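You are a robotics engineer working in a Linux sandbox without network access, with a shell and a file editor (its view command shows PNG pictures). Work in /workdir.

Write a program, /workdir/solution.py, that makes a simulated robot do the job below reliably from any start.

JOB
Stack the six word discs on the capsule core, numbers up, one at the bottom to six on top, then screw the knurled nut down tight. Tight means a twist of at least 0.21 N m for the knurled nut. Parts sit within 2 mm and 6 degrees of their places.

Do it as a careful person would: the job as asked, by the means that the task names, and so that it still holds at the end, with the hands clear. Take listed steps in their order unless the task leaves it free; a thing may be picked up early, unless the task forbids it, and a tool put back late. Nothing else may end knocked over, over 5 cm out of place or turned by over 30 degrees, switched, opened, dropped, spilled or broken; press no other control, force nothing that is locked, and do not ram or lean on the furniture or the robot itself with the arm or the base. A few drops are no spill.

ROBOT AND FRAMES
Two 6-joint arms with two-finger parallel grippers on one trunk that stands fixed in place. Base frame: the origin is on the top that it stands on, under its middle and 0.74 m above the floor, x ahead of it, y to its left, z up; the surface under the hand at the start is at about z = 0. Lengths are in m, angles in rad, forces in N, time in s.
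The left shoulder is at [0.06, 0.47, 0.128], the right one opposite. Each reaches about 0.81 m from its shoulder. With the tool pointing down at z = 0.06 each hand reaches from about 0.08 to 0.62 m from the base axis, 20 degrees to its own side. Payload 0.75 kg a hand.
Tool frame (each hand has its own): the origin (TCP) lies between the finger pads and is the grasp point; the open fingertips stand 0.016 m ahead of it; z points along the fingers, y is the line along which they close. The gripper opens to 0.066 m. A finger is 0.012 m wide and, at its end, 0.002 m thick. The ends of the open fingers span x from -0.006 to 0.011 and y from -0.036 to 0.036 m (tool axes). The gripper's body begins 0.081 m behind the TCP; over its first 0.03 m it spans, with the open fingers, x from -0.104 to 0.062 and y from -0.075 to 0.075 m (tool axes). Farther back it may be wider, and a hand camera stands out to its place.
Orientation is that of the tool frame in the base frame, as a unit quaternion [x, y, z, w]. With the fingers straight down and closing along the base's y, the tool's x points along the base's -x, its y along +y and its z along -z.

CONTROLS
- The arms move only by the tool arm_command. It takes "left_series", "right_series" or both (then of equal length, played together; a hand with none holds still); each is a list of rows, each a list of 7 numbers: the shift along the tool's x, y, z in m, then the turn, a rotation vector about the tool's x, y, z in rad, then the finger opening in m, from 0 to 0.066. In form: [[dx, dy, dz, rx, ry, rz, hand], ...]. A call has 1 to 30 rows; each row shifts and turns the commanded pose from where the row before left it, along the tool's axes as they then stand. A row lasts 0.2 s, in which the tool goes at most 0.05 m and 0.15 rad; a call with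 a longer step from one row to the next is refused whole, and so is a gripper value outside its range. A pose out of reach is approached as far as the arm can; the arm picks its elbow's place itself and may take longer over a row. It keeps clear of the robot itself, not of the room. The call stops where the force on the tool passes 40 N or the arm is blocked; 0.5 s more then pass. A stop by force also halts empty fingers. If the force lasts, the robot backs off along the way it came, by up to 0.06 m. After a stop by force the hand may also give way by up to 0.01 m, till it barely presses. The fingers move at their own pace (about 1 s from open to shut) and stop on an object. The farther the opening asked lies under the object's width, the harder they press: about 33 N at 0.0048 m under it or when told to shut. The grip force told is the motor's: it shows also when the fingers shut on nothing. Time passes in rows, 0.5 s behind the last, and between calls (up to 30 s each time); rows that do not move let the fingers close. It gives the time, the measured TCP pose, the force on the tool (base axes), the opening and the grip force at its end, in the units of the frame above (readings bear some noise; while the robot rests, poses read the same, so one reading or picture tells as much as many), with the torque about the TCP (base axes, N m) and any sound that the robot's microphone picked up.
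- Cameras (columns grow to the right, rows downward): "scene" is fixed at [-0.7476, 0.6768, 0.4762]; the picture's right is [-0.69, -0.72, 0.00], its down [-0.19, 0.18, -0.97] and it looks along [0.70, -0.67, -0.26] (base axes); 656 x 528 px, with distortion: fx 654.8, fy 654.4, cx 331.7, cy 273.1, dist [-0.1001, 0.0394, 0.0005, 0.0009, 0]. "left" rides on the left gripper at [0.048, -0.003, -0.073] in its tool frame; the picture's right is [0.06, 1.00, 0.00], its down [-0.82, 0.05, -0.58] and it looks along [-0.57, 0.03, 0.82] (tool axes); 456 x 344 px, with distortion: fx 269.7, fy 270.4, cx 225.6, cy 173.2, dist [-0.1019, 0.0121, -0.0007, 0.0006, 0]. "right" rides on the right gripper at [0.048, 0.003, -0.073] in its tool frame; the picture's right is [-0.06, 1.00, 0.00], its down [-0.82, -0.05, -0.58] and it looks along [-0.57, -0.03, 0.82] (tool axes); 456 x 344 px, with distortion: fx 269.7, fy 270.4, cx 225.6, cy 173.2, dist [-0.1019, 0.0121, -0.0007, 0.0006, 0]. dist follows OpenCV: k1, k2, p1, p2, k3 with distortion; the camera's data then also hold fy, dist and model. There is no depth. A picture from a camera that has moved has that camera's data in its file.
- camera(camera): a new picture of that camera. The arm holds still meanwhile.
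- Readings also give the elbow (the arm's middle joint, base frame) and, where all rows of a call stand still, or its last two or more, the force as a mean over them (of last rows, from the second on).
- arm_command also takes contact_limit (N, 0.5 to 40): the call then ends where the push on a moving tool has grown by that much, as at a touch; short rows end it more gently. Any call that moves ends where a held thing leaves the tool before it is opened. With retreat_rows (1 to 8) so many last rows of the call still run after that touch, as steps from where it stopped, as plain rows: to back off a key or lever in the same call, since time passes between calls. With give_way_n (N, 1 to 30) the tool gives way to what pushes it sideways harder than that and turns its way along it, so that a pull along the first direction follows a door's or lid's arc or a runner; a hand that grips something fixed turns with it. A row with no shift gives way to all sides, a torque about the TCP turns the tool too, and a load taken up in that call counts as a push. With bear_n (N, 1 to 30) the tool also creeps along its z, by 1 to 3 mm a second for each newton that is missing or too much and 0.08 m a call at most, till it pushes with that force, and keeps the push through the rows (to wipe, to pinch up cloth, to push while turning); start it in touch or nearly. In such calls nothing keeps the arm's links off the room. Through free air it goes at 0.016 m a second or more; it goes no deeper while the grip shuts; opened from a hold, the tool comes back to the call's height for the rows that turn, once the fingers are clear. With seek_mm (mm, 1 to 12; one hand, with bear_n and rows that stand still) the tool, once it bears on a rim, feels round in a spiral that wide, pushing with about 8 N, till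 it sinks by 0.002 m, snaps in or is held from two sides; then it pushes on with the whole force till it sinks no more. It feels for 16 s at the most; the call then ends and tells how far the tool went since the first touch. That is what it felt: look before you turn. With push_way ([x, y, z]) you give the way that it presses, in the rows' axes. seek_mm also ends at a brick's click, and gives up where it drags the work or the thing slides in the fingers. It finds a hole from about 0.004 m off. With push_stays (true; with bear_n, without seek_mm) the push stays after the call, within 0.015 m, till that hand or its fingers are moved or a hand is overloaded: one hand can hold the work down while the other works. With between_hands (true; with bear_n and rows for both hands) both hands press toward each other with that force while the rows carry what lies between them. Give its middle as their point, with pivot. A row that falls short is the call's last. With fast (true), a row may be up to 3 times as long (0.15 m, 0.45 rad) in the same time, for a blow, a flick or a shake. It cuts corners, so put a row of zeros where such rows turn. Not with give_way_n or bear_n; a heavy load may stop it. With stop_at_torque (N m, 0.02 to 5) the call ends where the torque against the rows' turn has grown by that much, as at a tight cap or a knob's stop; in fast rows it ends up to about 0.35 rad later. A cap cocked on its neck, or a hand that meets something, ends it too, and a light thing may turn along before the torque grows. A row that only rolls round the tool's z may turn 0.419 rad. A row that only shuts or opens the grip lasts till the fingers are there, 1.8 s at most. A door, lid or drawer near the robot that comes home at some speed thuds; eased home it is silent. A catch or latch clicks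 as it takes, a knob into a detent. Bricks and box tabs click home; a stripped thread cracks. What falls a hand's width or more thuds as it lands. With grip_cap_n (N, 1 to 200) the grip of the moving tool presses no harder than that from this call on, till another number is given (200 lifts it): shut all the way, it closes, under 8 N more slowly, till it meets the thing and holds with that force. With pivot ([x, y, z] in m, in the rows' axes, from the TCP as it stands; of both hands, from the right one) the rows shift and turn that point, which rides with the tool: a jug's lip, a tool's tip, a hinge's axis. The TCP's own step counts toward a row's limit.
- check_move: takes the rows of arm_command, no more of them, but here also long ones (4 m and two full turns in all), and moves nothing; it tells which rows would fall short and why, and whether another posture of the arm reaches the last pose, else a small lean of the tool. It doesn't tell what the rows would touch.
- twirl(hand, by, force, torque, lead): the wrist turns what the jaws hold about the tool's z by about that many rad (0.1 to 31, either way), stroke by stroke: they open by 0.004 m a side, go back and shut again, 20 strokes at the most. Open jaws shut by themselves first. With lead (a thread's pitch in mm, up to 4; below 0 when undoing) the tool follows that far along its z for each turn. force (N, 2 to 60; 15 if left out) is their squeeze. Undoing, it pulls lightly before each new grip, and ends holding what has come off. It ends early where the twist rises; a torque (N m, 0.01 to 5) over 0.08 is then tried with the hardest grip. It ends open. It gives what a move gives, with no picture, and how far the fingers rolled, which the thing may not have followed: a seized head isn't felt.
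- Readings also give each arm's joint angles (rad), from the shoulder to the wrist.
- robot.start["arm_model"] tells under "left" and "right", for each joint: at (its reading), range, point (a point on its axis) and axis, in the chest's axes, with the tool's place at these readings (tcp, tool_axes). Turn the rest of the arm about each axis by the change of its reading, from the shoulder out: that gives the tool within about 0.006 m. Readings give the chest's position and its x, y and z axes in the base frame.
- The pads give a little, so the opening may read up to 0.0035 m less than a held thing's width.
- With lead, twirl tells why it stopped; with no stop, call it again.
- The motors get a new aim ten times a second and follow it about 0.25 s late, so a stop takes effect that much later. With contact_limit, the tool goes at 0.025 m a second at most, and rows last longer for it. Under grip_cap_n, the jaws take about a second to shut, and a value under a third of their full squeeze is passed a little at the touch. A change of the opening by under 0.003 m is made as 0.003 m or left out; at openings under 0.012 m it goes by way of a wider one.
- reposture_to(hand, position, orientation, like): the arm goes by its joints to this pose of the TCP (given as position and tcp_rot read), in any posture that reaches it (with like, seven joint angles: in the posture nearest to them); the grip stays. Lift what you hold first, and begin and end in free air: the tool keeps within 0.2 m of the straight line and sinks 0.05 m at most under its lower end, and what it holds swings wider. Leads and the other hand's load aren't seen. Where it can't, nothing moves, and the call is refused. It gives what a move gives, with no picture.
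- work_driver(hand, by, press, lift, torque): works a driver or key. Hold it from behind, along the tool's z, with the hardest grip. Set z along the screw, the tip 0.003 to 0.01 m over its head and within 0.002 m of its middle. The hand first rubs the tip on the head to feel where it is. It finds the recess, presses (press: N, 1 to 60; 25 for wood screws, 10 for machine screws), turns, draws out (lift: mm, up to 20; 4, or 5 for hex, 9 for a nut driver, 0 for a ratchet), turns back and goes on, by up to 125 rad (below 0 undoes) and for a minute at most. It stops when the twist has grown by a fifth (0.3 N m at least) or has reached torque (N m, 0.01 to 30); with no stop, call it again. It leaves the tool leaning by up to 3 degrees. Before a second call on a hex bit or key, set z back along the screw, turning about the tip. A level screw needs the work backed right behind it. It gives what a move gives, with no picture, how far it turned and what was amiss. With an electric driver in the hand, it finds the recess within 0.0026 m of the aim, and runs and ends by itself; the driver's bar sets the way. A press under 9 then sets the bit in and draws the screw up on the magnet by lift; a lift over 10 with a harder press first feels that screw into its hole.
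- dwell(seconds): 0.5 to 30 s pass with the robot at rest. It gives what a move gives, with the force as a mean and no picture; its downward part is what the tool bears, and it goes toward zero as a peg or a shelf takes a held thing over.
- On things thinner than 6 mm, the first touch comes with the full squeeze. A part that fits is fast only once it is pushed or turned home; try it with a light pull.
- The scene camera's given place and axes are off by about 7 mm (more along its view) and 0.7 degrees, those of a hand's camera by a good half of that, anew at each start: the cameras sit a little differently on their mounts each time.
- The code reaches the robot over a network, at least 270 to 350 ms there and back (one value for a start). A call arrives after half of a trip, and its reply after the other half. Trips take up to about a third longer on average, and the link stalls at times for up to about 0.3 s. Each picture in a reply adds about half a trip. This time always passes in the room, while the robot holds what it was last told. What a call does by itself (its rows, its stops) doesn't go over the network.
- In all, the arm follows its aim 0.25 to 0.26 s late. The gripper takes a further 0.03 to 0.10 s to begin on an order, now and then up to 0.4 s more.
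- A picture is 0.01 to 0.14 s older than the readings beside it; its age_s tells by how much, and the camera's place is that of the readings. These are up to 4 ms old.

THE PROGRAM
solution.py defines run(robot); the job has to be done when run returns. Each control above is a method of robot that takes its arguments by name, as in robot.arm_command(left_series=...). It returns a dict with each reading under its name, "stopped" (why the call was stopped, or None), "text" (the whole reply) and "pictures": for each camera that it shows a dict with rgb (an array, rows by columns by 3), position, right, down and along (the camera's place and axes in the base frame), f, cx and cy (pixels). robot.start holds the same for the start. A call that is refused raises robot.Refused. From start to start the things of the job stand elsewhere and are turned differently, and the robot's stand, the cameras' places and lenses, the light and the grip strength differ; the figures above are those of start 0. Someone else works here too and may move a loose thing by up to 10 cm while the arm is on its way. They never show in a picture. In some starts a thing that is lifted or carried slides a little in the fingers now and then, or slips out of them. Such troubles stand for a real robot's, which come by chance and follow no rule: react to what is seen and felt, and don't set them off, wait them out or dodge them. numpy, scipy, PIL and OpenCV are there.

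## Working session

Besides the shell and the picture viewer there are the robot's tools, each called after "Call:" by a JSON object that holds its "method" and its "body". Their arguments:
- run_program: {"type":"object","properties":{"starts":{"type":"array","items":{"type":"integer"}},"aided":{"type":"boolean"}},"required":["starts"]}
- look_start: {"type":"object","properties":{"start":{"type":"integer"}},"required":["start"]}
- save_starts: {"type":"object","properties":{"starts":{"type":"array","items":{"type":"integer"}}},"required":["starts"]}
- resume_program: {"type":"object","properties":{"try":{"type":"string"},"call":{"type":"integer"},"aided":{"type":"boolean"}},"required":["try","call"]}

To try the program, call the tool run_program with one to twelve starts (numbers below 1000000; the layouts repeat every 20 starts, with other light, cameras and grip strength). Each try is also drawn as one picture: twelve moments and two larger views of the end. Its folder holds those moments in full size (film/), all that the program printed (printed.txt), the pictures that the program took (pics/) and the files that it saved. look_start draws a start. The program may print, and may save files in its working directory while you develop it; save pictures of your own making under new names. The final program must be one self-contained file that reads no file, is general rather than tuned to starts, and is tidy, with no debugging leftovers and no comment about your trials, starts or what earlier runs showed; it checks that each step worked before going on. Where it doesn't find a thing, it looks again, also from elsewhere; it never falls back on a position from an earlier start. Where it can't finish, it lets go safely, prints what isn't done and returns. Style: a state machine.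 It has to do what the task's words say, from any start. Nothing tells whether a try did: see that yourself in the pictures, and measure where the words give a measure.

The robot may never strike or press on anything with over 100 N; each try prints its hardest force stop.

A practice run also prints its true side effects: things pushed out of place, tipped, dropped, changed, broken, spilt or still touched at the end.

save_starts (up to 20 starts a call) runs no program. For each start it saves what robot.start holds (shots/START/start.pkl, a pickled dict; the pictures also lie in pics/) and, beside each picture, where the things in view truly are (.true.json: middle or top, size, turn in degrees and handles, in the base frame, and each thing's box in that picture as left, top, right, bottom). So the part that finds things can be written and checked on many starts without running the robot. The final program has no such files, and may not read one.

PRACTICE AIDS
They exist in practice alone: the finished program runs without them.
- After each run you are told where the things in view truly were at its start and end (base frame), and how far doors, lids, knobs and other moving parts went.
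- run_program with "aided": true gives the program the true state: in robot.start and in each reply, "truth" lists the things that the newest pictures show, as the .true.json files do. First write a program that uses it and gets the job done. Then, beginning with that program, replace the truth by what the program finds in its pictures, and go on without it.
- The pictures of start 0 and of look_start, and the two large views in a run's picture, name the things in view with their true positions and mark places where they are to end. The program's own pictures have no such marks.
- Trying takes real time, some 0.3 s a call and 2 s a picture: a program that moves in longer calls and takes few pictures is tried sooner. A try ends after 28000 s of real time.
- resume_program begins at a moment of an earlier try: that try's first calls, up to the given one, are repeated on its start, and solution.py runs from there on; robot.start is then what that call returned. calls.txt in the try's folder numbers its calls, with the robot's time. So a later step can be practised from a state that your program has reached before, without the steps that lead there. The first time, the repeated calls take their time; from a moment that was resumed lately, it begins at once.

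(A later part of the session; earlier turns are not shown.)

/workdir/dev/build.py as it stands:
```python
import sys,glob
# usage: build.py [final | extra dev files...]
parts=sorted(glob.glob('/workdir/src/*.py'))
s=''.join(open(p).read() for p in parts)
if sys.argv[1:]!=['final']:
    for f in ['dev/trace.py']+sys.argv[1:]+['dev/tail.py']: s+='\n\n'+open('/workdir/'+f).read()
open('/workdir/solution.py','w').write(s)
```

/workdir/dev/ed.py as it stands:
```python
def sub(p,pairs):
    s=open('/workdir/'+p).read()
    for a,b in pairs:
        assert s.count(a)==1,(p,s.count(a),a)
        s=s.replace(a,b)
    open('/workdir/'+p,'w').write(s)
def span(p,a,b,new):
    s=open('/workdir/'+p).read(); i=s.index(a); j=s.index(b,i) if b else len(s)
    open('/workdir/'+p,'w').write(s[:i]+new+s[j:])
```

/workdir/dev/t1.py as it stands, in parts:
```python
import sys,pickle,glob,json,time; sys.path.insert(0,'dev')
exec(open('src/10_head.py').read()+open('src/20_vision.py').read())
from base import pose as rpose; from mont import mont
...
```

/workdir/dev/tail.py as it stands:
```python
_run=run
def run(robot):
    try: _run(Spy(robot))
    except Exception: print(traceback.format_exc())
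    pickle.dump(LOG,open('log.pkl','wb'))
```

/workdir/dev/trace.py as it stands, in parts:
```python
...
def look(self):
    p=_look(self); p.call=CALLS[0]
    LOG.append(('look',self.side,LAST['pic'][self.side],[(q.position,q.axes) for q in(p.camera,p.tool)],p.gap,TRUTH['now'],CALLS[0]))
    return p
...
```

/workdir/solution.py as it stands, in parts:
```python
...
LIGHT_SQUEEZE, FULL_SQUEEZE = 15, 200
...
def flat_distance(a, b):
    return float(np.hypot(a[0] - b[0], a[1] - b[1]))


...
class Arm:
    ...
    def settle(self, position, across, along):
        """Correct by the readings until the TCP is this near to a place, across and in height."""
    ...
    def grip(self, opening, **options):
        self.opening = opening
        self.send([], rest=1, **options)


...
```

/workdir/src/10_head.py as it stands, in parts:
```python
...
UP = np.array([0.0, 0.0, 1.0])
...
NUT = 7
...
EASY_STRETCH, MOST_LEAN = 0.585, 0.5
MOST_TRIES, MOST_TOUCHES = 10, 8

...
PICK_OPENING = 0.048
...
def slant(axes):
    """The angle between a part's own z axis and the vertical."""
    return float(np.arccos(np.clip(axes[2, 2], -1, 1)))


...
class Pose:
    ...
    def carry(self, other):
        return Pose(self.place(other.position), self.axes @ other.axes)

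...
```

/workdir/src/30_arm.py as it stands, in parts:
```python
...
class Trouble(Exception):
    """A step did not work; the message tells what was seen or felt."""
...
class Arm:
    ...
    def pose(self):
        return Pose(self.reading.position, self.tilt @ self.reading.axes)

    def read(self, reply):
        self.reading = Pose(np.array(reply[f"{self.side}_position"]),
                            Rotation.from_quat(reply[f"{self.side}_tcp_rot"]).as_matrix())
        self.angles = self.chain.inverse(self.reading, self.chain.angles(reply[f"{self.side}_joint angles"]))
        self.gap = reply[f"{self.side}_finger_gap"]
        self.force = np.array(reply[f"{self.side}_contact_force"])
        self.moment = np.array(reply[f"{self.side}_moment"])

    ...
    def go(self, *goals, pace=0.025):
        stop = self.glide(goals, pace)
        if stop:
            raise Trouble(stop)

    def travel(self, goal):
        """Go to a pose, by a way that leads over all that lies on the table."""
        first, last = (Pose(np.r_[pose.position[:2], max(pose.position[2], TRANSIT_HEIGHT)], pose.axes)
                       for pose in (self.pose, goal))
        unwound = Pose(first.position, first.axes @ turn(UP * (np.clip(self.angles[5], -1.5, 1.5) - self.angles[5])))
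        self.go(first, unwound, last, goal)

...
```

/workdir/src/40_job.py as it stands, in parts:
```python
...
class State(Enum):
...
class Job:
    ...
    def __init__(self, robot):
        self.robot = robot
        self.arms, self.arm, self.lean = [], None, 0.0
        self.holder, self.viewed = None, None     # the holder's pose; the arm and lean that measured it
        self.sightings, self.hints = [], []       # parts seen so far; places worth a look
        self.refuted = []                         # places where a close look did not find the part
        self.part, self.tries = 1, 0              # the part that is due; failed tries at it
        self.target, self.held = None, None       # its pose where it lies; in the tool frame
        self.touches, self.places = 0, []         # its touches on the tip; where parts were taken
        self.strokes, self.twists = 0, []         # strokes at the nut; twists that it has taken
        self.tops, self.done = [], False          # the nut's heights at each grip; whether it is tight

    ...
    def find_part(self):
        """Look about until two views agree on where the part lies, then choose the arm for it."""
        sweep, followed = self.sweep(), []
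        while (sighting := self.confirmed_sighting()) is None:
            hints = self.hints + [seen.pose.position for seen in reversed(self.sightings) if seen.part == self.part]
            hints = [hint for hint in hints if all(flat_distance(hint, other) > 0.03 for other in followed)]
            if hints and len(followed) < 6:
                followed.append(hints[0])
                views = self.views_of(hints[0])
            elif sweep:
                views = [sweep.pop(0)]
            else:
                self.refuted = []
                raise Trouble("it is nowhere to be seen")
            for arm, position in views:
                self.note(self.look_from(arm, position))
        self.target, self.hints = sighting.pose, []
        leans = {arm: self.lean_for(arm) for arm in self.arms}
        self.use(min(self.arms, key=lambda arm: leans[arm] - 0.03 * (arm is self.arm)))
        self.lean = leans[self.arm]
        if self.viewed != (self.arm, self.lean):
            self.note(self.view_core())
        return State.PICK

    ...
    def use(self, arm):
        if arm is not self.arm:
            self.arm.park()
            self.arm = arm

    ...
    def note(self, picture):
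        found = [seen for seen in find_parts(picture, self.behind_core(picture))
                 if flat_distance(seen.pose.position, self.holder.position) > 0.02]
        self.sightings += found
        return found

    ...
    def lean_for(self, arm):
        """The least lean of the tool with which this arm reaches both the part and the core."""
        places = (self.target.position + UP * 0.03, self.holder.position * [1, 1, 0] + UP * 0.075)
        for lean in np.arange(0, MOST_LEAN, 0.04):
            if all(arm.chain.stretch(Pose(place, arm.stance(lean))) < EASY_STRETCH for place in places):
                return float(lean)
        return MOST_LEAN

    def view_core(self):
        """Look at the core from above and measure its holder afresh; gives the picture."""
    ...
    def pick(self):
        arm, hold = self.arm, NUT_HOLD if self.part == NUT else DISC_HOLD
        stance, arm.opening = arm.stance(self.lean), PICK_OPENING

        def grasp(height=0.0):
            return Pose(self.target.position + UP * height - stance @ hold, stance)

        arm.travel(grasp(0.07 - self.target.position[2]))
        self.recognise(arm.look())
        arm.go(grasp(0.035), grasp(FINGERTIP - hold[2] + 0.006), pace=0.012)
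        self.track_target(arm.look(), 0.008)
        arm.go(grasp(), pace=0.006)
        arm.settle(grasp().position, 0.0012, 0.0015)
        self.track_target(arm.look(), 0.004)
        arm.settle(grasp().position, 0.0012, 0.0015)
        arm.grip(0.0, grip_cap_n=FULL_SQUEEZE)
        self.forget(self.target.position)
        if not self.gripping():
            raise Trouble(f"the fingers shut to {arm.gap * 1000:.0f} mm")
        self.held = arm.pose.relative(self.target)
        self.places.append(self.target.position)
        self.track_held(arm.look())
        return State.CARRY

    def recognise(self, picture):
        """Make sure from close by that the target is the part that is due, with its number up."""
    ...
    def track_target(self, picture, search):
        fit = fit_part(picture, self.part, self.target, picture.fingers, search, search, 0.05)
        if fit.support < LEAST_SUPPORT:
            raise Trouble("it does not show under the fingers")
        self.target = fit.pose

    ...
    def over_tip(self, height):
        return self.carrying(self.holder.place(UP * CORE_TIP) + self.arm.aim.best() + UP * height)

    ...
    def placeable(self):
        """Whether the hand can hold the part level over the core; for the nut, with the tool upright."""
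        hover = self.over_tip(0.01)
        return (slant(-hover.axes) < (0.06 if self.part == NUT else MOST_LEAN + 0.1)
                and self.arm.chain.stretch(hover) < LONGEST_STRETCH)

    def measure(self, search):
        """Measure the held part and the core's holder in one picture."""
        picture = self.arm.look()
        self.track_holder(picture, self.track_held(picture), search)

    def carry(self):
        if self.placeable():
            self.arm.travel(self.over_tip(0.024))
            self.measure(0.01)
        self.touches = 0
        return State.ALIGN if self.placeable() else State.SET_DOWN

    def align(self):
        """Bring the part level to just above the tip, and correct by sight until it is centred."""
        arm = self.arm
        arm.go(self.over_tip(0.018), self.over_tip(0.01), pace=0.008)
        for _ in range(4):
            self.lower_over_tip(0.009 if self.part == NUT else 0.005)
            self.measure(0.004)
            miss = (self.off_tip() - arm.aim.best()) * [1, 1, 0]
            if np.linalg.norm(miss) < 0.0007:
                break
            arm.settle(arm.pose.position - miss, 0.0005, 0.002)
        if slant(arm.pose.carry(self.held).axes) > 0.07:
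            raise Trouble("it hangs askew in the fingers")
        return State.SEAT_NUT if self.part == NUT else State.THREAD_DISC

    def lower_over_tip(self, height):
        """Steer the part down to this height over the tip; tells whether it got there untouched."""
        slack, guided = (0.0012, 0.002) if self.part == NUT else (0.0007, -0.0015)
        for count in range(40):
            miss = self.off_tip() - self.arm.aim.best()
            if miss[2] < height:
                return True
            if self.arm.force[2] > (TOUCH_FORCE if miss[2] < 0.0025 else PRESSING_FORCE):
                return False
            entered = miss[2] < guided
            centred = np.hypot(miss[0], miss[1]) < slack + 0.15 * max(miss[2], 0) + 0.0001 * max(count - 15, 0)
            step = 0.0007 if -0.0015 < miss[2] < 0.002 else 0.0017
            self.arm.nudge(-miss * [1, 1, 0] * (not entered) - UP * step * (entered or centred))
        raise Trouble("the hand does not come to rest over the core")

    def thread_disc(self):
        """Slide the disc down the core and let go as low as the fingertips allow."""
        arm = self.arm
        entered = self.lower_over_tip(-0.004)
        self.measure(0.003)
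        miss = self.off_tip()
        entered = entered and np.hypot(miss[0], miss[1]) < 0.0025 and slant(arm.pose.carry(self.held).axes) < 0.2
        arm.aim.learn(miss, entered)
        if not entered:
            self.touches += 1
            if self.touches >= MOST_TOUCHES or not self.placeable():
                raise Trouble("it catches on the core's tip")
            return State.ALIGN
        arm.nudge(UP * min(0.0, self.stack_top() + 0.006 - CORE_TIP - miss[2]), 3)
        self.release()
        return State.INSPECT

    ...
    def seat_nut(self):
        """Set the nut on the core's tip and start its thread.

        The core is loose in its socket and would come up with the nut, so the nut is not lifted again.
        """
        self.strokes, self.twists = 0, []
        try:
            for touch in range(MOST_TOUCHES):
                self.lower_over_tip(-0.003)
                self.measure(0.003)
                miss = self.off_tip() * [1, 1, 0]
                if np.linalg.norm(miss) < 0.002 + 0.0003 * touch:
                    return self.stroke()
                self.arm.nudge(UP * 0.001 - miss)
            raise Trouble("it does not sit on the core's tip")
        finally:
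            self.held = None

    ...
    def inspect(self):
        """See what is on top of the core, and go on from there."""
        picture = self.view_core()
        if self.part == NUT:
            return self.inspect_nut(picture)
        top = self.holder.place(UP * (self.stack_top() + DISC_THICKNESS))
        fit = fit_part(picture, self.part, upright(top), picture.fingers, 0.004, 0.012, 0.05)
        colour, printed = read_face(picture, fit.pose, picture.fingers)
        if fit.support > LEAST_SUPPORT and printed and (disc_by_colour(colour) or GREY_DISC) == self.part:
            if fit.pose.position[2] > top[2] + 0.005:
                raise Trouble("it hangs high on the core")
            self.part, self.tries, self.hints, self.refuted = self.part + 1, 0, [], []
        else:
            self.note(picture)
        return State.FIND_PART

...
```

```bash
cd /workdir && head -32 runs/023_start51/printed.txt | cut -c1-170; grep -h "arm .* lean" runs/023_start*/printed.txt | awk '{printf "%s:%s ", substr($3,1,1), $5} END {print ""}'; awk '/== ALIGN part 5/{f=1} /== INSPECT part 5/{f=0} f' runs/023_start51/printed.txt | cut -c1-150 | head -150
```

```text
== PREPARE part 1 [0] t None cpu 0
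   [3] l -> [240.  174.  272.4] err [ 0.2 -0.6 -0.9] [ 0.2 -0.1 -0. ] F [ 4.3 -6.6  4. ] gap 65.9
   [4] l -> [240. 380. 220.] err [-0.6  1.  -0.7] [-0.5  0.2  0.3] F [ 3.8 -2.5  3.2] gap 65.9
   [5] r -> [ 240.  -139.3  221.4] err [-0.6  0.8 -1.7] [-0.5 -0.2  0. ] F [4.1 7.4 2.9] gap 65.9
   [6] r -> [ 240. -380.  220.] err [-0.9 -1.5 -1.9] [ 0.5 -0.  -0.2] F [2.7 2.  2.1] gap 65.9
== FIND_CORE part 1 [6] t 13.2 cpu 0
   [7] left mount [ 50.8  -4.1 -76.3] n1
   [8] right mount [ 46.9   0.5 -67.8] n1
   [8] note 1[213 106  38] 3[232 137  14] 4[292 115  15] 6[270  57  16]
   [8] note 
== FIND_PART part 1 [8] t 13.2 cpu 2
   [9] r -> [ 240. -380.  220.] err [-0.1 -0.6  0.4] [ 0.1 -0.1  0.8] F [-2.  -1.4 -3.5] gap 65.9
   [10] l -> [213.  175.9 170. ] err [-1.7 -1.9 -0.2] [ 0.6 -0.6 -0. ] F [-1.3  4.6 -1.9] gap 65.9
   [11] left mount [ 50.8  -4.1 -76.3] n2
   [11] note 6[266  76  15] 1[207  97  16] 3[227 157  22] 4[285 135  16] 5[187  37  15] 2[245  16  15]
   [12] l -> [213.  105.9 170. ] err [ 0.8  0.9 -0.5] [ 0.2 -0.1 -0.3] F [-3.5  6.5 -2.2] gap 65.9
   [13] left mount [ 50.8  -4.1 -76.3] n3
   [13] note 5[186  41  16] 6[264  79  16] 1[206 100  21] 2[244  20  15] 4[284 137  17]
   [14] l -> [296.6 -16.2 110. ] err [2.  0.7 0.3] [ 0.   0.3 -0. ] F [-6.3 11.4 -2.2] gap 65.9
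   [15] holder s0.97 v0.98 [332.2 -50.7   0.5] ax [0.7 0.7] tilt [ 0.7 -0.7  0. ]
   [15] note 7[ 354 -136   16]
   [15] arm left lean 0.04 target [206.5 100.3  21.1]
== PICK part 1 [15] t 27.9 cpu 5
   [16] l -> [206.5  98.2  79.6] err [-0.4  0.6 -0.4] [-0.2 -0.2  0.4] F [0.3 0.  1.5] gap 48.0
   [17] note 1[209 102  20] 5[190  45  19] 4[285 140  21] 2[247  24  18]
   [17] recognised [209.2 102.3  20.4] ax [-0.   0.1]
   [18] l -> [209.2 100.2  42.5] err [ 0.7 -0.7  1.6] [-0.3 -0.4 -0.2] F [ 0.1 -0.7  2.5] gap 48.0
   [19] target s0.95 v1.00 [209.5 102.5  20.8] ax [-0.2 -0.4] tool [ 4.1 -0.6 23.2] ax [-3.   0.2]
   [20] l -> [209.5 100.4  30.4] err [-0.5  0.4 -1.1] [0.2 0.1 0.1] F [0.  0.4 3.2] gap 48.0
   [20] settle True miss [-0.5  0.4 -1.1] F [0.  0.4 3.2]
   [21] target s0.96 v1.00 [209.5 102.7  20.5] ax [-0.2 -0.3] tool [2.2 0.6 8.7] ax [-2.3 -0.3]
   [21] settle True miss [-0.5  0.2 -0.8] F [0.  0.4 3.2]
l:0.08 l:0.00 l:0.04 l:0.00 l:0.04 l:0.04 r:0.00 l:0.00 l:0.00 l:0.00 l:0.00 l:0.00 l:0.00 r:0.00 l:0.16 r:0.08 l:0.12 l:0.16 r:0.12 l:0.12 r:0.00 l:0.00 l:0.00 l:0.00 l:0.00 l:0.00 l:0.00 r:0.00 l:0.04 r:0.00 r:0.00 l:0.16 l:0.16 r:0.00 r:0.00 r:0.12 r:0.00 r:0.04 r:0.00 l:0.28 l:0.28 r:0.00 r:0.04 r:0.00 
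== ALIGN part 5 [225] t 330.1 cpu 21
   [226] r -> [341.3 -51.9  69.1] err [-1.8  1.6  0.3] [-0.2  0.3 -0.3] F [1.3 0.8 2.6] gap 28.2
   [226]     e [-1.9  2.  10.3] F [1.3 0.8 2.6]
   [227]     e [ 0.4 -0.   9.2] F [0.7 1.7 3.2]
   [228]     e [0.8 0.5 7.7] F [0.1 0.9 2.7]
   [229]     e [ 0.1 -0.   5.5] F [0.4 1.4 3.1]
   [230]     e [0.4 0.4 4. ] F [0.8 1.1 2.2]
   [231] held s0.83 v0.75 [ 1.7 -0.1  7.8] ax [-0.   1.5]
   [231] holder s0.86 v0.60 [340.6 -54.5   0.4] ax [0. 0.]
   [231]     e [1.1 0.8 3.9] F [0.8 1.1 2.2]
   [236] settle True miss [0.2 0.1 1.6] F [-4.5 -7.8 -1.6]
   [236]     e [0.1 0.5 5.5] F [-4.5 -7.8 -1.6]
   [237]     e [0.1 0.6 5.5] F [-1.8 -3.3  1.7]
   [238]     e [0.2 0.8 5.4] F [-0.7 -2.7  1.5]
   [239]     e [0.6 1.6 3.9] F [ 0.1 -0.6  2.5]
   [240] held s0.85 v0.75 [ 1.7 -0.1  7.8] ax [0.1 1.4]
   [240] holder s0.83 v0.61 [340.9 -54.6   0.4] ax [0. 0.]
   [240]     e [0.3 1.7 3.9] F [ 0.1 -0.6  2.5]
   [248] settle False miss [-0.1 -0.2 -2.3] F [ 0.1  0.3 -1.3]
   [248]     e [-0.1  0.2  1.6] F [ 0.1  0.3 -1.3]
   [249] held s0.86 v0.75 [ 1.8 -0.1  7.7] ax [0.1 1.5]
   [249] holder s0.83 v0.59 [340.5 -54.3   0.2] ax [0. 0.]
   [249]     e [ 0.2 -0.2  1.9] F [ 0.1  0.3 -1.3]
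== THREAD_DISC part 5 [249] t 356.0 cpu 21
   [249]     e [ 0.2 -0.2  1.9] F [ 0.1  0.3 -1.3]
   [250]     e [ 0.2 -0.3  2. ] F [ 0.5  1.5 -0.2]
   [251]     e [ 0.2 -0.3  2. ] F [ 0.1  2.2 -0.3]
   [252]     e [ 0.2 -0.4  2. ] F [2.2 1.9 0.4]
   [253]     e [ 0.2 -0.3  2. ] F [-1.4 -2.7 -1.3]
   [254]     e [ 0.2 -0.2  2. ] F [-1.4 -3.4  0.5]
   [255]     e [ 0.2 -0.1  2. ] F [-1.3 -3.9  0.9]
   [256]     e [-0.3  0.5  2. ] F [-3.6 -4.7  0.5]
   [257]     e [-0.1  1.   1.9] F [-2.5 -3.8  0. ]
   [258]     e [0.4 1.8 1.7] F [-1.3 -1.4  1.9]
   [259]     e [0.5 1.5 0.7] F [4.9 4.4 5.6]
   [260]     e [0.4 1.4 0.6] F [6.2 8.5 5.8]
   [261]     e [0.3 1.3 0.6] F [4.7 9.3 6. ]
   [262]     e [-0.5  0.7  0.3] F [5.9 9.8 5.3]
   [263]     e [-0.5  0.6  0.2] F [5.7 8.3 6. ]
   [264]     e [-0.6  0.5  0.2] F [5.1 8.7 7.9]
   [265] held s0.91 v0.75 [ 1.7 -0.1  7.6] ax [-1.4  1.4]
   [265] holder s0.79 v0.60 [340.7 -54.3   0. ] ax [0. 0.]
   [265]     e [-0.7  0.5  0.4] F [5.1 8.7 7.9]
   [265] LEARN [-0.7  0.5  0.4] False -> aim [0.2 0.4 0. ]
== ALIGN part 5 [265] t 373.0 cpu 21
   [266] r -> [341.  -52.4  68.7] err [-0.9 -2.9 -6.4] [-1.   0.6 -0.1] F [0.  1.3 2.9] gap 28.2
   [266]     e [-0.8 -2.7  3.6] F [0.  1.3 2.9]
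   [267] held s0.89 v0.75 [ 1.7 -0.1  7.7] ax [-1.5  1.6]
   [267] holder s0.86 v0.62 [340.3 -54.3   0.5] ax [0. 0.]
   [267]     e [-0.3 -2.7  3.1] F [0.  1.3 2.9]
   [271] settle True miss [-0.2  0.4 -1.1] F [-0.2  0.  -0.5]
   [271]     e [-0.1  0.8  2. ] F [-0.2  0.  -0.5]
   [272] held s0.87 v0.75 [ 1.7 -0.1  7.6] ax [-1.4  1.6]
   [272] holder s0.84 v0.59 [340.7 -54.5   0.1] ax [0. 0.]
   [272]     e [-0.5  0.9  2.4] F [-0.2  0.  -0.5]
   [277] settle True miss [0.5 0.  0. ] F [-1.8 -3.3  0. ]
   [277]     e [0.7 0.4 2.4] F [-1.8 -3.3  0. ]
   [278] held s0.88 v0.75 [ 1.7 -0.1  7.7] ax [-1.4  1.7]
   [278] holder s0.88 v0.60 [340.9 -54.2  -0. ] ax [0. 0.]
   [278]     e [0.5 0.1 2.5] F [-1.8 -3.3  0. ]
== THREAD_DISC part 5 [278] t 386.9 cpu 22
   [278]     e [0.5 0.1 2.5] F [-1.8 -3.3  0. ]
   [279]     e [0.6 0.2 2.5] F [1.1 2.8 1.5]
   [280]     e [0.8 0.5 2.3] F [0.7 1.8 1. ]
   [281]     e [0.8 0.5 0.8] F [1.3 2.5 2. ]
   [282]     e [0.8 0.5 0.6] F [2.4 3.1 5.4]
   [283]     e [0.8 0.6 0.6] F [1.2 1.9 7. ]
   [284] held s0.91 v0.75 [ 1.7 -0.1  7.7] ax [-1.3  1.7]
   [284] holder s0.84 v0.60 [340.8 -54.4   0.1] ax [0. 0.]
   [284]     e [0.9 0.8 0.4] F [1.2 1.9 7. ]
   [284] LEARN [0.9 0.8 0.4] False -> aim [0.  0.2 0. ]
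== ALIGN part 5 [284] t 393.0 cpu 22
   [285] r -> [340.9 -52.7  68.9] err [ 0.3 -0.8 -1.2] [-0.2 -0.2 -0.2] F [-0.3  0.2  2.3] gap 28.2
   [285]     e [ 0.4 -0.6  8.8] F [-0.3  0.2  2.3]
   [286]     e [ 0.8 -0.2  7.1] F [0.6 1.2 2. ]
   [287]     e [-0.2  0.5  6.2] F [0.5 1.3 2.3]
   [288]     e [-0.6 -0.   4. ] F [1.3 0.9 2.2]
   [289] held s0.88 v0.75 [ 1.7 -0.1  7.6] ax [-1.5  1.6]
   [289] holder s0.85 v0.60 [340.8 -54.4  -0.1] ax [0. 0.]
   [289]     e [-0.7 -0.1  4.3] F [1.3 0.9 2.2]
   [296] settle True miss [-0.3 -0.1 -1.1] F [2.5 4.7 0.6]
   [296]     e [-0.4  0.   3.3] F [2.5 4.7 0.6]
   [297] held s0.89 v0.75 [ 1.7 -0.1  7.7] ax [-1.4  1.7]
   [297] holder s0.86 v0.60 [340.6 -54.4   0.2] ax [0. 0.]
   [297]     e [-0.2  0.   2.9] F [2.5 4.7 0.6]
== THREAD_DISC part 5 [297] t 407.4 cpu 22
   [297]     e [-0.2  0.   2.9] F [2.5 4.7 0.6]
   [298]     e [ 0.3 -0.1  2.5] F [1.8 3.5 3. ]
   [299]     e [ 0.2 -0.3  0.8] F [1.5 2.9 2.3]
   [300]     e [ 0.1 -0.4  0.6] F [1.8 3.3 2.5]
   [301]     e [ 0.1 -0.5  0.5] F [ 0.2 -0.6  1.2]
   [302]     e [ 0.2 -0.5  0.4] F [-3.  -3.8  1.8]
   [303]     e [ 0.4 -0.2  0.1] F [-2.5 -4.3  0.9]
   [304]     e [ 0.5 -0.1  0.1] F [-3.3 -4.9  2.6]
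   [305]     e [0.6 0.3 0. ] F [-3.5 -4.8  3.1]
   [306]     e [ 0.5  0.3 -0.1] F [-1.6 -3.4  4.5]
   [307]     e [ 0.5  0.4 -0.2] F [-0.4 -3.2  6.5]
   [308] held s0.90 v0.75 [ 1.7 -0.1  7.7] ax [-1.4  1.8]
   [308] holder s0.83 v0.59 [340.7 -54.5   0.1] ax [0. 0.]
   [308]     e [ 0.4  0.5 -0.1] F [-0.4 -3.2  6.5]
   [308] LEARN [ 0.4  0.5 -0.1] False -> aim [-0.2  0.   0. ]
== ALIGN part 5 [308] t 418.6 cpu 22
   [309] r -> [340.7 -53.   68.8] err [-0.2  1.1 -0.7] [ 0.2 -0.  -0.6] F [0.2 0.3 3.7] gap 28.2
   [309]     e [-0.4  1.2  9.3] F [0.2 0.3 3.7]
   [310]     e [-0.3  1.4  7.8] F [0.2 0.1 1.3]
   [311]     e [-0.9  0.1  4.7] F [2.  2.2 2.2]
   [312] held s0.87 v0.75 [ 1.7 -0.1  7.7] ax [-1.3  1.7]
   [312] holder s0.84 v0.62 [340.8 -54.1   0.1] ax [0. 0.]
   [312]     e [-1.  -0.2  4.7] F [2.  2.2 2.2]
   [320] settle False miss [ 0.1 -0.8 -1.7] F [3.3 3.9 0.4]
   [320]     e [-0.1 -0.9  3. ] F [3.3 3.9 0.4]
   [321] held s0.87 v0.75 [ 1.7 -0.1  7.7] ax [-1.4  1.8]
   [321] holder s0.82 v0.60 [340.5 -54.5   0. ] ax [0. 0.]
   [321]     e [ 0.2 -0.6  3. ] F [3.3 3.9 0.4]
   [329] settle False miss [-0.4  0.1 -1.5] F [2.4 3.1 1.8]
   [329]     e [-0.6  0.1  1.5] F [2.4 3.1 1.8]
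   [330] held s0.89 v0.75 [ 1.7 -0.1  7.6] ax [-1.5  1.8]
   [330] holder s0.86 v0.61 [340.6 -54.2   0.1] ax [0. 0.]
   [330]     e [-0.7 -0.2  1.5] F [2.4 3.1 1.8]
== THREAD_DISC part 5 [330] t 442.5 cpu 22
   [330]     e [-0.7 -0.2  1.5] F [2.4 3.1 1.8]
   [331]     e [-0.8 -0.3  1.3] F [0.3 1.5 1.3]
   [332]     e [-0.8 -0.3  1.2] F [-2.6 -2.2  0.7]
   [333]     e [-0.7 -0.2  1.1] F [-1.2 -1.9  0.4]
   [334]     e [-0.4  0.2  1. ] F [-1.7 -2.6  1.1]
   [335]     e [-0.3  0.   0.9] F [-3.2 -3.6  0.8]
   [336]     e [-0.1  0.2  0.4] F [-1.9 -1.8  2.2]
   [337]     e [-0.2  0.4  0.3] F [-2.1 -3.7  1.8]
   [338]     e [-0.1  0.4  0.1] F [0.2 1.7 6.7]
   [339] held s0.88 v0.75 [ 1.7 -0.1  7.8] ax [-1.3  1.8]
   [339] holder s0.81 v0.61 [340.5 -54.5   0.1] ax [0. 0.]
   [339]     e [ 0.   0.8 -0. ] F [0.2 1.7 6.7]
   [339] LEARN [ 0.   0.8 -0. ] False -> aim [-0.2 -0.2  0. ]
== ALIGN part 5 [339] t 451.8 cpu 22
   [340] r -> [340.4 -53.2  68.9] err [0.7 0.8 0.5] [ 0.4 -0.3  0.2] F [-0.4  0.6  2.8] gap 28.2
   [340]     e [ 0.5  0.7 10.5] F [-0.4  0.6  2.8]
   [341]     e [ 0.1 -0.   8.6] F [1.5 0.7 2.1]
   [342]     e [-0.2 -0.5  6.5] F [0.5 1.3 1.7]
   [343]     e [-0.2 -0.   5.7] F [1.5 1.6 3.1]
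   [344]     e [ 0.1 -0.1  3.5] F [0.9 0.  2.5]
   [345] held s0.89 v0.75 [ 1.7 -0.1  7.6] ax [-1.6  1.6]
   [345] holder s0.85 v0.60 [340.7 -54.4  -0.1] ax [0. 0.]
   [345]     e [-0.  -0.3  3.8] F [0.9 0.  2.5]
== THREAD_DISC part 5 [345] t 459.4 cpu 23
   [345]     e [-0.  -0.3  3.8] F [0.9 0.  2.5]
   [346]     e [0.1 0.  2. ] F [0.8 1.2 1.7]
   [347]     e [-0.1 -0.5 -0.1] F [1.2 1.  2.9]
   [348]     e [-0.3 -0.6 -0.4] F [0.4 0.8 1.7]
   [349]     e [-0.1 -0.3 -1. ] F [-0.5  1.6  2.4]
   [350]     e [-0.1 -0.4 -2.4] F [ 0.  -0.2  2.4]
```

```bash
cd /workdir && awk '/== PICK part 2/{f=1} /== PICK part 3/{f=0} f' runs/023_start48/printed.txt | grep -v "    e \[" | cut -c1-150 | head -60; echo; for s in 49 52; do grep -v "    e \[" runs/023_start$s/printed.txt | grep -B22 -A6 "askew" | grep "held\|==\|askew\|LEARN" | cut -c1-150; echo; done
```

```text
== PICK part 2 [44] t 70.1 cpu 7
   [45] l -> [218.6 102.3  79.5] err [-0.6  0.7  1.9] [-0.2  0.1  0.2] F [-1.2  1.8  1.8] gap 48.0
   [46] note 5[161 120  21] 2[219 102  22]
   [46] recognised [218.6 102.   22.3] ax [-0.   0.1]
   [47] l -> [218.6  99.5  44.3] err [-1.4 -0.6  1.2] [ 0.1 -0.   0.4] F [ 0.8 -0.9  2.9] gap 48.0
   [48] target s0.85 v1.00 [218.4 102.8  22.7] ax [-0.7  0.6] tool [ 3.8  1.2 22.8] ax [ 0.7 -0.7]
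   [49] l -> [218.4 100.3  32.2] err [ 1.1  0.4 -0.5] [ 0.1 -0.   0.4] F [ 0.8 -0.7  2.8] gap 48.0
   [49] settle True miss [ 1.1  0.4 -0.5] F [ 0.8 -0.7  2.8]
   [50] target s0.93 v1.00 [218.6 102.2  23.3] ax [-0.9  0.4] tool [ 1.5 -0.9  8.4] ax [ 0.4 -0.9]
   [54] settle True miss [-0.  -0.8  0.2] F [-3.1  6.8  0.1]
   [55] grip 0 gap 28.5 force 27.8 at [218.5  98.7  32.9]
   [56] held s0.91 v0.76 [3.7 0.1 9.9] ax [ 0.9 -0.5]
== CARRY part 2 [56] t 86.3 cpu 8
   [57] l -> [234.7 -53.1  87.8] err [ 1.6 -0.7 -4.4] [ 0.5 -0.3 -0.4] F [-0.4  0.8  1.7] gap 28.5
   [58] held s0.92 v0.76 [3.7 0.1 9.9] ax [-0.1 -0.2]
   [58] holder s0.90 v0.61 [234.2 -49.1   3.1] ax [-0. -0.]
== ALIGN part 2 [58] t 91.1 cpu 8
   [59] l -> [234.2 -52.6  74. ] err [-2.2  0.  -0.7] [-0.1  0.5 -0.1] F [ 2.1 -4.2  2. ] gap 28.3
   [64] held s0.93 v0.76 [3.7 0.1 9.9] ax [-0.2 -0.3]
   [64] holder s0.86 v0.62 [234.3 -49.3   3.7] ax [-0. -0.]
   [72] settle False miss [ 0.5 -2.2  4.7] F [ 2.  -6.   1.2]
   [74] held s0.92 v0.76 [3.7 0.1 9.9] ax [-0.1 -0.2]
   [74] holder s0.91 v0.63 [234.3 -49.1   3.4] ax [-0. -0.]
   [82] settle False miss [-0.8  1.6 -3.8] F [ 3.6 -8.5  1.1]
   [83] held s0.84 v0.76 [3.6 0.1 9.8] ax [-3.8  0.4]
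   [83] holder s0.91 v0.63 [234.2 -49.3   3.2] ax [-0. -0.]
   [86] settle True miss [0.  0.3 0.5] F [-3.   9.3 -0.3]
   [87] held s0.90 v0.74 [3.6 0.1 9.7] ax [-4.   0.5]
   [87] holder s0.86 v0.61 [234.2 -49.2   3.8] ax [-0. -0.]
ALIGN, disc 2: it hangs askew in the fingers
== RECOVER part 2 [87] t 120.9 cpu 9
== CARRY part 2 [87] t 120.9 cpu 9
   [88] l -> [234.  -51.9  88.8] err [ 0.7 -0.   1.1] [ 0.  -0.1 -0.1] F [  4.6 -13.8   0.5] gap 28.3
   [89] held s0.87 v0.74 [3.6 0.1 9.7] ax [-4.1  0.3]
   [89] holder s0.91 v0.63 [234.6 -49.2   3.2] ax [-0. -0.]
== ALIGN part 2 [89] t 124.3 cpu 9
   [90] l -> [234.4 -51.9  74.1] err [-0.7  1.1  0.3] [ 0.1 -0.2  0.1] F [ 0.6 -1.9  2.5] gap 28.3
   [93] held s0.95 v0.74 [3.6 0.1 9.6] ax [-4.2  0.4]
   [93] holder s0.88 v0.61 [234.5 -48.9   3. ] ax [-0. -0.]
== THREAD_DISC part 2 [93] t 129.2 cpu 9
   [101] held s0.73 v0.75 [3.8 0.1 9.3] ax [-4.5  0.4]
   [101] holder s0.86 v0.61 [234.5 -49.2   3.4] ax [-0. -0.]
   [101] LEARN [-0.3  1.2 -6. ] True -> aim [-0.2  0.6  0. ]
   [103] grip 66 gap 66.0 force 0.1 at [234.3 -52.   49.9]
== INSPECT part 2 [103] t 141.3 cpu 10
   [104] l -> [234.5 -49.2 140. ] err [-0.2 -0.2  0.2] [ 0.1 -0.2 -0.3] F [-4.9 14.2 -5. ] gap 66.0
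   [105] holder s0.95 v1.00 [235.1 -48.3   3. ] ax [-0.5 -0.4] tilt [ 0.5 -3.   0. ]
INSPECT, disc 2: it hangs high on the core
== RECOVER part 2 [105] t 144.0 cpu 10
   [106] grip 66 gap 66.0 force 0.0 at [234.3 -49.5 140.3]
== INSPECT part 2 [106] t 145.8 cpu 10
   [107] l -> [234.    0.7 130. ] err [-1.2 -0.4  0.1] [-0.2 -0.  -0.2] F [  4.6 -11.1   0.4] gap 66.0
   [108] holder s0.92 v0.96 [233.3 -50.5   3. ] ax [-0.2  0.5] tilt [ 1.  -2.8 -0. ]
   [108] inspected s0.77 v1.00 top [ 0.2  1.3 31.1] True
== FIND_PART part 3 [108] t 147.6 cpu 10
   [108] arm left lean 0.00 target [188.6 232.2  22.4]

== ALIGN part 1 [25] t 45.1 cpu 6
   [36] held s0.91 v0.74 [2.2 0.  8.7] ax [-9.7 -0.3]
   [40] held s0.88 v0.74 [2.2 0.  8.6] ax [-9.6 -0.3]
== THREAD_DISC part 1 [40] t 60.1 cpu 6
   [64] held s0.93 v0.73 [2.  0.1 8.9] ax [-13.   -0.5]
   [64] LEARN [ 0.6 -0.6  0.1] False -> aim [-0.2  0.2  0. ]
== ALIGN part 1 [64] t 84.0 cpu 6
   [66] held s0.93 v0.74 [2.2 0.  8.2] ax [-7.6 -0.3]
   [75] held s0.90 v0.74 [2.3 0.  8.2] ax [-7.4 -0.1]
   [80] held s0.90 v0.75 [2.2 0.1 8.3] ax [-7.3  0.1]
ALIGN, disc 1: it hangs askew in the fingers
== RECOVER part 1 [80] t 100.1 cpu 6
== CARRY part 1 [80] t 100.1 cpu 6
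   [82] held s0.93 v0.74 [2.3 0.  8.1] ax [-7.5 -0. ]
== ALIGN part 1 [82] t 103.4 cpu 6

   [59] held s0.75 v0.77 [ 2.8 -0.1  9.8] ax [2.  0.8]
== CARRY part 2 [59] t 92.8 cpu 9
   [61] held s0.80 v0.77 [2.8 0.1 9.8] ax [0.3 1.8]
== ALIGN part 2 [61] t 97.5 cpu 9
   [67] held s0.79 v0.77 [ 2.8 -0.  10. ] ax [0.8 0.9]
== THREAD_DISC part 2 [67] t 104.1 cpu 9
   [76] held s0.70 v0.79 [ 3.4 -0.1  8.6] ax [12.5  2.5]
   [76] LEARN [-0.1 -0.9 -2.6] False -> aim [0.  0.2 0. ]
== ALIGN part 2 [76] t 112.8 cpu 10
   [81] held s0.78 v0.78 [ 2.8 -0.   9.7] ax [0.1 0.9]
ALIGN, disc 2: it hangs askew in the fingers
== RECOVER part 2 [81] t 119.2 cpu 10
== CARRY part 2 [81] t 119.2 cpu 10
   [83] held s0.82 v0.76 [ 2.9 -0.   9.6] ax [-0.3  0.7]
== ALIGN part 2 [83] t 123.2 cpu 10
```

```bash
cd /workdir && cat > dev/s1.py <<'EOF'
import sys,re,glob,numpy as np
rows=[]
for f in sorted(sum([glob.glob('/workdir/runs/%s*/printed.txt'%a) for a in sys.argv[1:]],[])):
    st=None;cur=None
    for l in open(f):
        if l.startswith('=='):
            st=l.split()[1]; part=int(l.split()[3])
            if st=='ALIGN': cur=dict(f=f.split('/')[3],part=part,settles=0,first=None,m=False,n=0,call=l.split()[4])
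        elif st=='ALIGN':
            if 'settle' in l: cur['settles']+=1
            if 'holder s' in l: cur['m']=True
            if '  e [' in l and cur['m'] and cur['first'] is None: cur['first']=[float(x) for x in re.findall(r'-?\d+\.?\d*',l.split('e ')[1])][:3]
        elif st=='THREAD_DISC':
            if '  e [' in l: cur['n']+=1
            if 'LEARN' in l: cur['ok']='True' in l; rows.append(cur)
for k in range(4):
    r=[x for x in rows if min(x['settles'],3)==k]
    if r: print('settles',k,len(r),'ok',sum(x['ok'] for x in r),'steps',np.mean([x['n'] for x in r]).round(1),'first miss',np.percentile([np.hypot(*x['first'][:2]) for x in r],[10,50,90]).round(1),'h',np.percentile([x['first'][2] for x in r],[10,50,90]).round(1))
EOF
python dev/s1.py 01 02
```

```text
settles 0 45 ok 38 steps 9.8 first miss [0.2 0.6 1.2] h [3.  4.4 4.9]
settles 1 45 ok 32 steps 12.2 first miss [0.7 1.5 2.3] h [2.6 4.2 4.9]
settles 2 23 ok 18 steps 11.9 first miss [0.8 1.4 2.9] h [2.5 3.9 5. ]
settles 3 12 ok 8 steps 9.7 first miss [0.7 1.2 1.9] h [-0.1  3.4  4.6]
```

```bash
cd /workdir && python - <<'EOF'
import re,glob,numpy as np
R=[]
for f in sorted(glob.glob('runs/01[5-9]*/printed.txt')+glob.glob('runs/02*/printed.txt')):
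    for l in open(f):
        if l.startswith('=='): st=l.split()[1]; part=int(l.split()[3])
        if 'inspected' in l and part<7:
            v=[float(x) for x in re.findall(r'-?\d+\.?\d*',l.split('inspected')[1])]
            R.append((part,v[0],v[1],v[2],v[3],v[4]-21-3*part,'True' in l))
R=np.array(R); R=R[abs(R[:,3])<10]
np.set_printoptions(precision=2,suppress=True)
print(len(R)); 
for k in range(1,7):
    r=R[R[:,0]==k]; print(k,len(r),'sup',np.percentile(r[:,1],[0,10,50]),'dz',np.percentile(r[:,5],[0,10,50,90,100]),'printed',r[:,6].mean())
EOF
```

```text
114
1 19 sup [0.65 0.7  0.73] dz [-1.7  -0.38  1.4   2.74  4.3 ] printed 0.631578947368421
2 19 sup [0.68 0.69 0.77] dz [-1.6   0.46  1.3   3.9   4.1 ] printed 0.631578947368421
3 19 sup [0.66 0.72 0.74] dz [-1.3   0.72  1.7   3.56  4.7 ] printed 0.631578947368421
4 19 sup [0.63 0.67 0.73] dz [-0.7  -0.02  0.8   2.02  2.8 ] printed 0.631578947368421
5 19 sup [0.68 0.72 0.77] dz [-0.9  -0.14  1.1   1.92  3.1 ] printed 0.631578947368421
6 19 sup [0.65 0.67 0.72] dz [-0.6  -0.24  0.8   2.58  3.  ] printed 0.631578947368421
```

```bash
cd /workdir && cat > /tmp/e2.py <<'EOF'
exec(open('dev/ed.py').read())
span('src/40_job.py','    def align(self):','    def lower_over_tip','''    def align(self):
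        """Bring the part level to just above the tip, and see there how it lies to it."""
        self.arm.go(self.over_tip(0.018), self.over_tip(0.01), pace=0.008)
        self.lower_over_tip(0.009 if self.part == NUT else 0.006)
        self.measure(0.004)
        if slant(self.arm.pose.carry(self.held).axes) > 0.07:
            return self.realign("it hangs askew in the fingers")
        return State.SEAT_NUT if self.part == NUT else State.THREAD_DISC

    def realign(self, reason):
        self.approaches += 1
        if self.approaches >= MOST_APPROACHES or not self.placeable():
            raise Trouble(reason)
        return State.ALIGN

''')
sub('src/40_job.py',[
('''            self.touches += 1
            if self.touches >= MOST_TOUCHES or not self.placeable():
                raise Trouble("it catches on the core's tip")
            return State.ALIGN
''','''            return self.realign("it catches on the core's tip")
'''),
("        self.touches = 0\n","        self.approaches = 0\n"),
("        self.touches, self.places = 0, []         # its touches on the tip; where parts were taken","        self.approaches, self.places = 0, []      # its failed approaches; where parts were taken"),
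('''            for touch in range(MOST_TOUCHES):
''','''            for approach in range(MOST_APPROACHES):
'''),
("0.0003 * touch","0.0003 * approach"),
('''        leans = {arm: self.lean_for(arm) for arm in self.arms}
        self.use(min(self.arms, key=lambda arm: leans[arm] - 0.03 * (arm is self.arm)))
        self.lean = leans[self.arm]
        if self.viewed != (self.arm, self.lean):
            self.note(self.view_core())
''','''        for _ in range(2):
            leans = {arm: self.lean_for(arm) for arm in self.arms}
            self.use(min(self.arms, key=lambda arm: leans[arm] - 0.05 * (arm is self.arm)))
            self.lean = leans[self.arm]
            if self.viewed != (self.arm, self.lean):
                self.note(self.view_core())
'''),
('''        stance, arm.opening = arm.stance(self.lean), PICK_OPENING

        def grasp(height=0.0):
            return Pose(self.target.position + UP * height - stance @ hold, stance)

        arm.travel(grasp(0.07 - self.target.position[2]))
        self.recognise(arm.look())
''','''
        def grasp(height=0.0):
            stance = arm.stance(self.lean)
            return Pose(self.target.position + UP * height - stance @ hold, stance)

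        arm.opening = PICK_OPENING
        arm.travel(grasp(0.07 - self.target.position[2]))
        self.recognise(arm.look())
        self.lean = max(self.lean, self.lean_for(arm))
'''),
("top[2] + 0.005:","top[2] + 0.008:"),
])
sub('src/10_head.py',[("MOST_TRIES, MOST_TOUCHES = 10, 8","MOST_TRIES, MOST_APPROACHES = 10, 8")])
EOF
python /tmp/e2.py; grep -n "touches\|TOUCHES" src/*.py dev/trace.py dev/mkres.py; grep -h "target s" runs/02[13]*/printed.txt | python -c "
import sys,re,numpy as np
A=np.array([[float(x) for x in re.findall(r'-?\d+\.?\d*',l.split('target')[1])] for l in sys.stdin])
np.set_printoptions(precision=2,suppress=True,linewidth=150)
for m in (A[:,9]>15,A[:,9]<=15): print(m.sum());print(np.percentile(A[m][:,[0,7,8,9]],[0,2,10,50,90,98,100],axis=0).T)
"
```

```text
88
[[  0.55   0.75   0.79   0.89   0.94   0.95   0.95]
 [-16.6   -0.53   0.5    2.85   4.69   6.13   6.5 ]
 [ -4.4   -3.55  -2.33  -0.4    2.6    4.05   4.8 ]
 [ 15.2   16.79  20.94  22.3   24.4   26.02  33.1 ]]
86
[[ 0.59  0.8   0.84  0.93  0.96  0.96  0.97]
 [-9.2   0.44  1.65  2.55  3.15  3.43  3.6 ]
 [-2.6  -1.13 -0.9   0.1   0.7   1.23  1.4 ]
 [ 1.2   1.4   4.55  9.   10.05 11.16 13.  ]]
```

```bash
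cd /workdir && python - <<'EOF'
import re,glob,numpy as np
np.set_printoptions(precision=1,suppress=True)
n=0
for f in sorted(glob.glob('runs/01[0-9]*/printed.txt')+glob.glob('runs/02*/printed.txt')):
    prev=None
    for l in open(f):
        if l.startswith('=='): st=l.split()[1]; part=int(l.split()[3])
        if '] held s' in l:
            v=np.array([float(x) for x in re.findall(r'-?\d+\.?\d*',l.split('held')[1])])
            if len(v)!=7: continue
            if st=='CARRY' and prev is not None and prev[0]=='PICK':
                n+=1; d=v[2:]-prev[1][2:]
                if abs(d[:3]).max()>(0.8 if part<7 else 2) or abs(d[3:]).max()>3: print(f.split('/')[1],part,d,v[0],prev[1][0])
            prev=(st,v)
print(n)
EOF
grep -h "!!" runs/02[13]*/printed.txt | sed 's/\[[0-9]*\]//' | cut -c1-110 | sed 's/[0-9.-]\+/N/g' | sort | uniq -c | sort -rn | head -20
```

```text
      7    !! arm_command: stopped in row N (right hand): the torque grew by the amount asked; the commanded pose is n
      3    !! arm_command: stopped in row N (right hand): the torque grew by the amount asked; the commanded pose is 
      2    !! arm_command: stopped in row N (right hand): the arm was blocked (hand on something outside); the command
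      1    !! arm_command: stopped in row N (right hand): the force on the tool passed its limit at N N (the readings
      1    !! arm_command: stopped in row N (left hand): the torque grew by the amount asked; the commanded pose is nTraceback (most recent call last):
  File "<stdin>", line 11, in <module>
NameError: name 'st' is not defined. Did you mean: 'set'?
```

```bash
cd /workdir && python - <<'EOF'
import re,glob,numpy as np
np.set_printoptions(precision=1,suppress=True)
n=0
for f in sorted(glob.glob('runs/01[0-9]*/printed.txt')+glob.glob('runs/02*/printed.txt')):
    prev=None; st=None; part=0
    for l in open(f):
        if l.startswith('== ') and ' part ' in l: st=l.split()[1]; part=int(l.split()[3])
        if '] held s' in l:
            v=np.array([float(x) for x in re.findall(r'-?\d+\.?\d*',l.split('held')[1])])
            if len(v)!=7: continue
            if st=='CARRY' and prev is not None and prev[0]=='PICK':
                n+=1; d=v[2:]-prev[1][2:]
                if abs(d[:3]).max()>(0.8 if part<7 else 2) or abs(d[3:]).max()>3: print(f.split('/')[1],part,d,v[0],prev[1][0])
            prev=(st,v)
print(n)
EOF
head -12 runs/023_start49/calls.txt | cut -c1-200; grep -n "blocked" runs/02[13]*/printed.txt | cut -c1-200
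```

```text
019_start0 1 [-0.7  0.   1.1  0.4 -0.1] 0.87 0.9
021_start41 7 [ 1.4  0.4 -3.1  0.   0. ] 0.99 0.93
021_start42 3 [-0.3  0.   0.8 -0.5 -0.2] 0.91 0.88
021_start44 1 [-0.4  0.   0.8  0.1 -0.2] 0.98 0.92
021_start46 7 [ 0.7 -0.3 -2.3  0.   0. ] 0.98 0.89
023_start49 3 [-0.4  0.1  1.   0.4 -0.1] 0.96 0.97
023_start52 1 [ 0.5 -0.1 -1.1 -2.9 -0.2] 0.9 0.77
112
1 0.2 s camera
2 0.6 s camera
3 2.6 s arm_command
4 6.6 s arm_command
5 8.8 s arm_command
6 12.8 s arm_command
7 13.1 s camera
8 13.7 s camera
9 16.7 s arm_command
10 19.1 s arm_command
11 19.4 s camera
12 22.4 s arm_command
runs/021_start41/printed.txt:502:   !![401] arm_command: stopped in row 1 (right hand): the arm was blocked (hand on something outside); the commanded pose is now the measured one {'time': 513.5, 'sto
runs/021_start41/printed.txt:503:SEAT_NUT, the knurled nut: stopped in row 1 (right hand): the arm was blocked (hand on something outside); the commanded pose is now the measured one
runs/021_start41/printed.txt:536:   !![440] arm_command: stopped in row 1 (right hand): the arm was blocked (hand on something outside); the commanded pose is now the measured one {'time': 557.2, 'sto
runs/021_start41/printed.txt:537:ALIGN, the knurled nut: stopped in row 1 (right hand): the arm was blocked (hand on something outside); the commanded pose is now the measured one
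```

```bash
cd /workdir && cat > /tmp/e3.py <<'EOF'
exec(open('dev/ed.py').read())
sub('src/40_job.py',[
('''        self.track_target(arm.look(), 0.008)
        arm.go(grasp(), pace=0.006)
''','''        self.track_target(arm.look(), 0.008)
        if flat_distance(arm.pose.position, grasp().position) > 0.01:
            raise Trouble("the hand does not get over it")
        arm.go(grasp(), pace=0.006)
'''),
('''        arm.settle(grasp().position, 0.0012, 0.0015)
        arm.grip(0.0, grip_cap_n=FULL_SQUEEZE)
''','''        arm.settle(grasp().position, 0.0012, 0.0015)
        if flat_distance(arm.pose.position, grasp().position) > 0.004:
            raise Trouble("the fingers do not come to rest around it")
        arm.grip(0.0, grip_cap_n=FULL_SQUEEZE)
'''),
])
EOF
python /tmp/e3.py && python dev/build.py && python -c "import ast;ast.parse(open('solution.py').read())"
```

```text
(no output)
```

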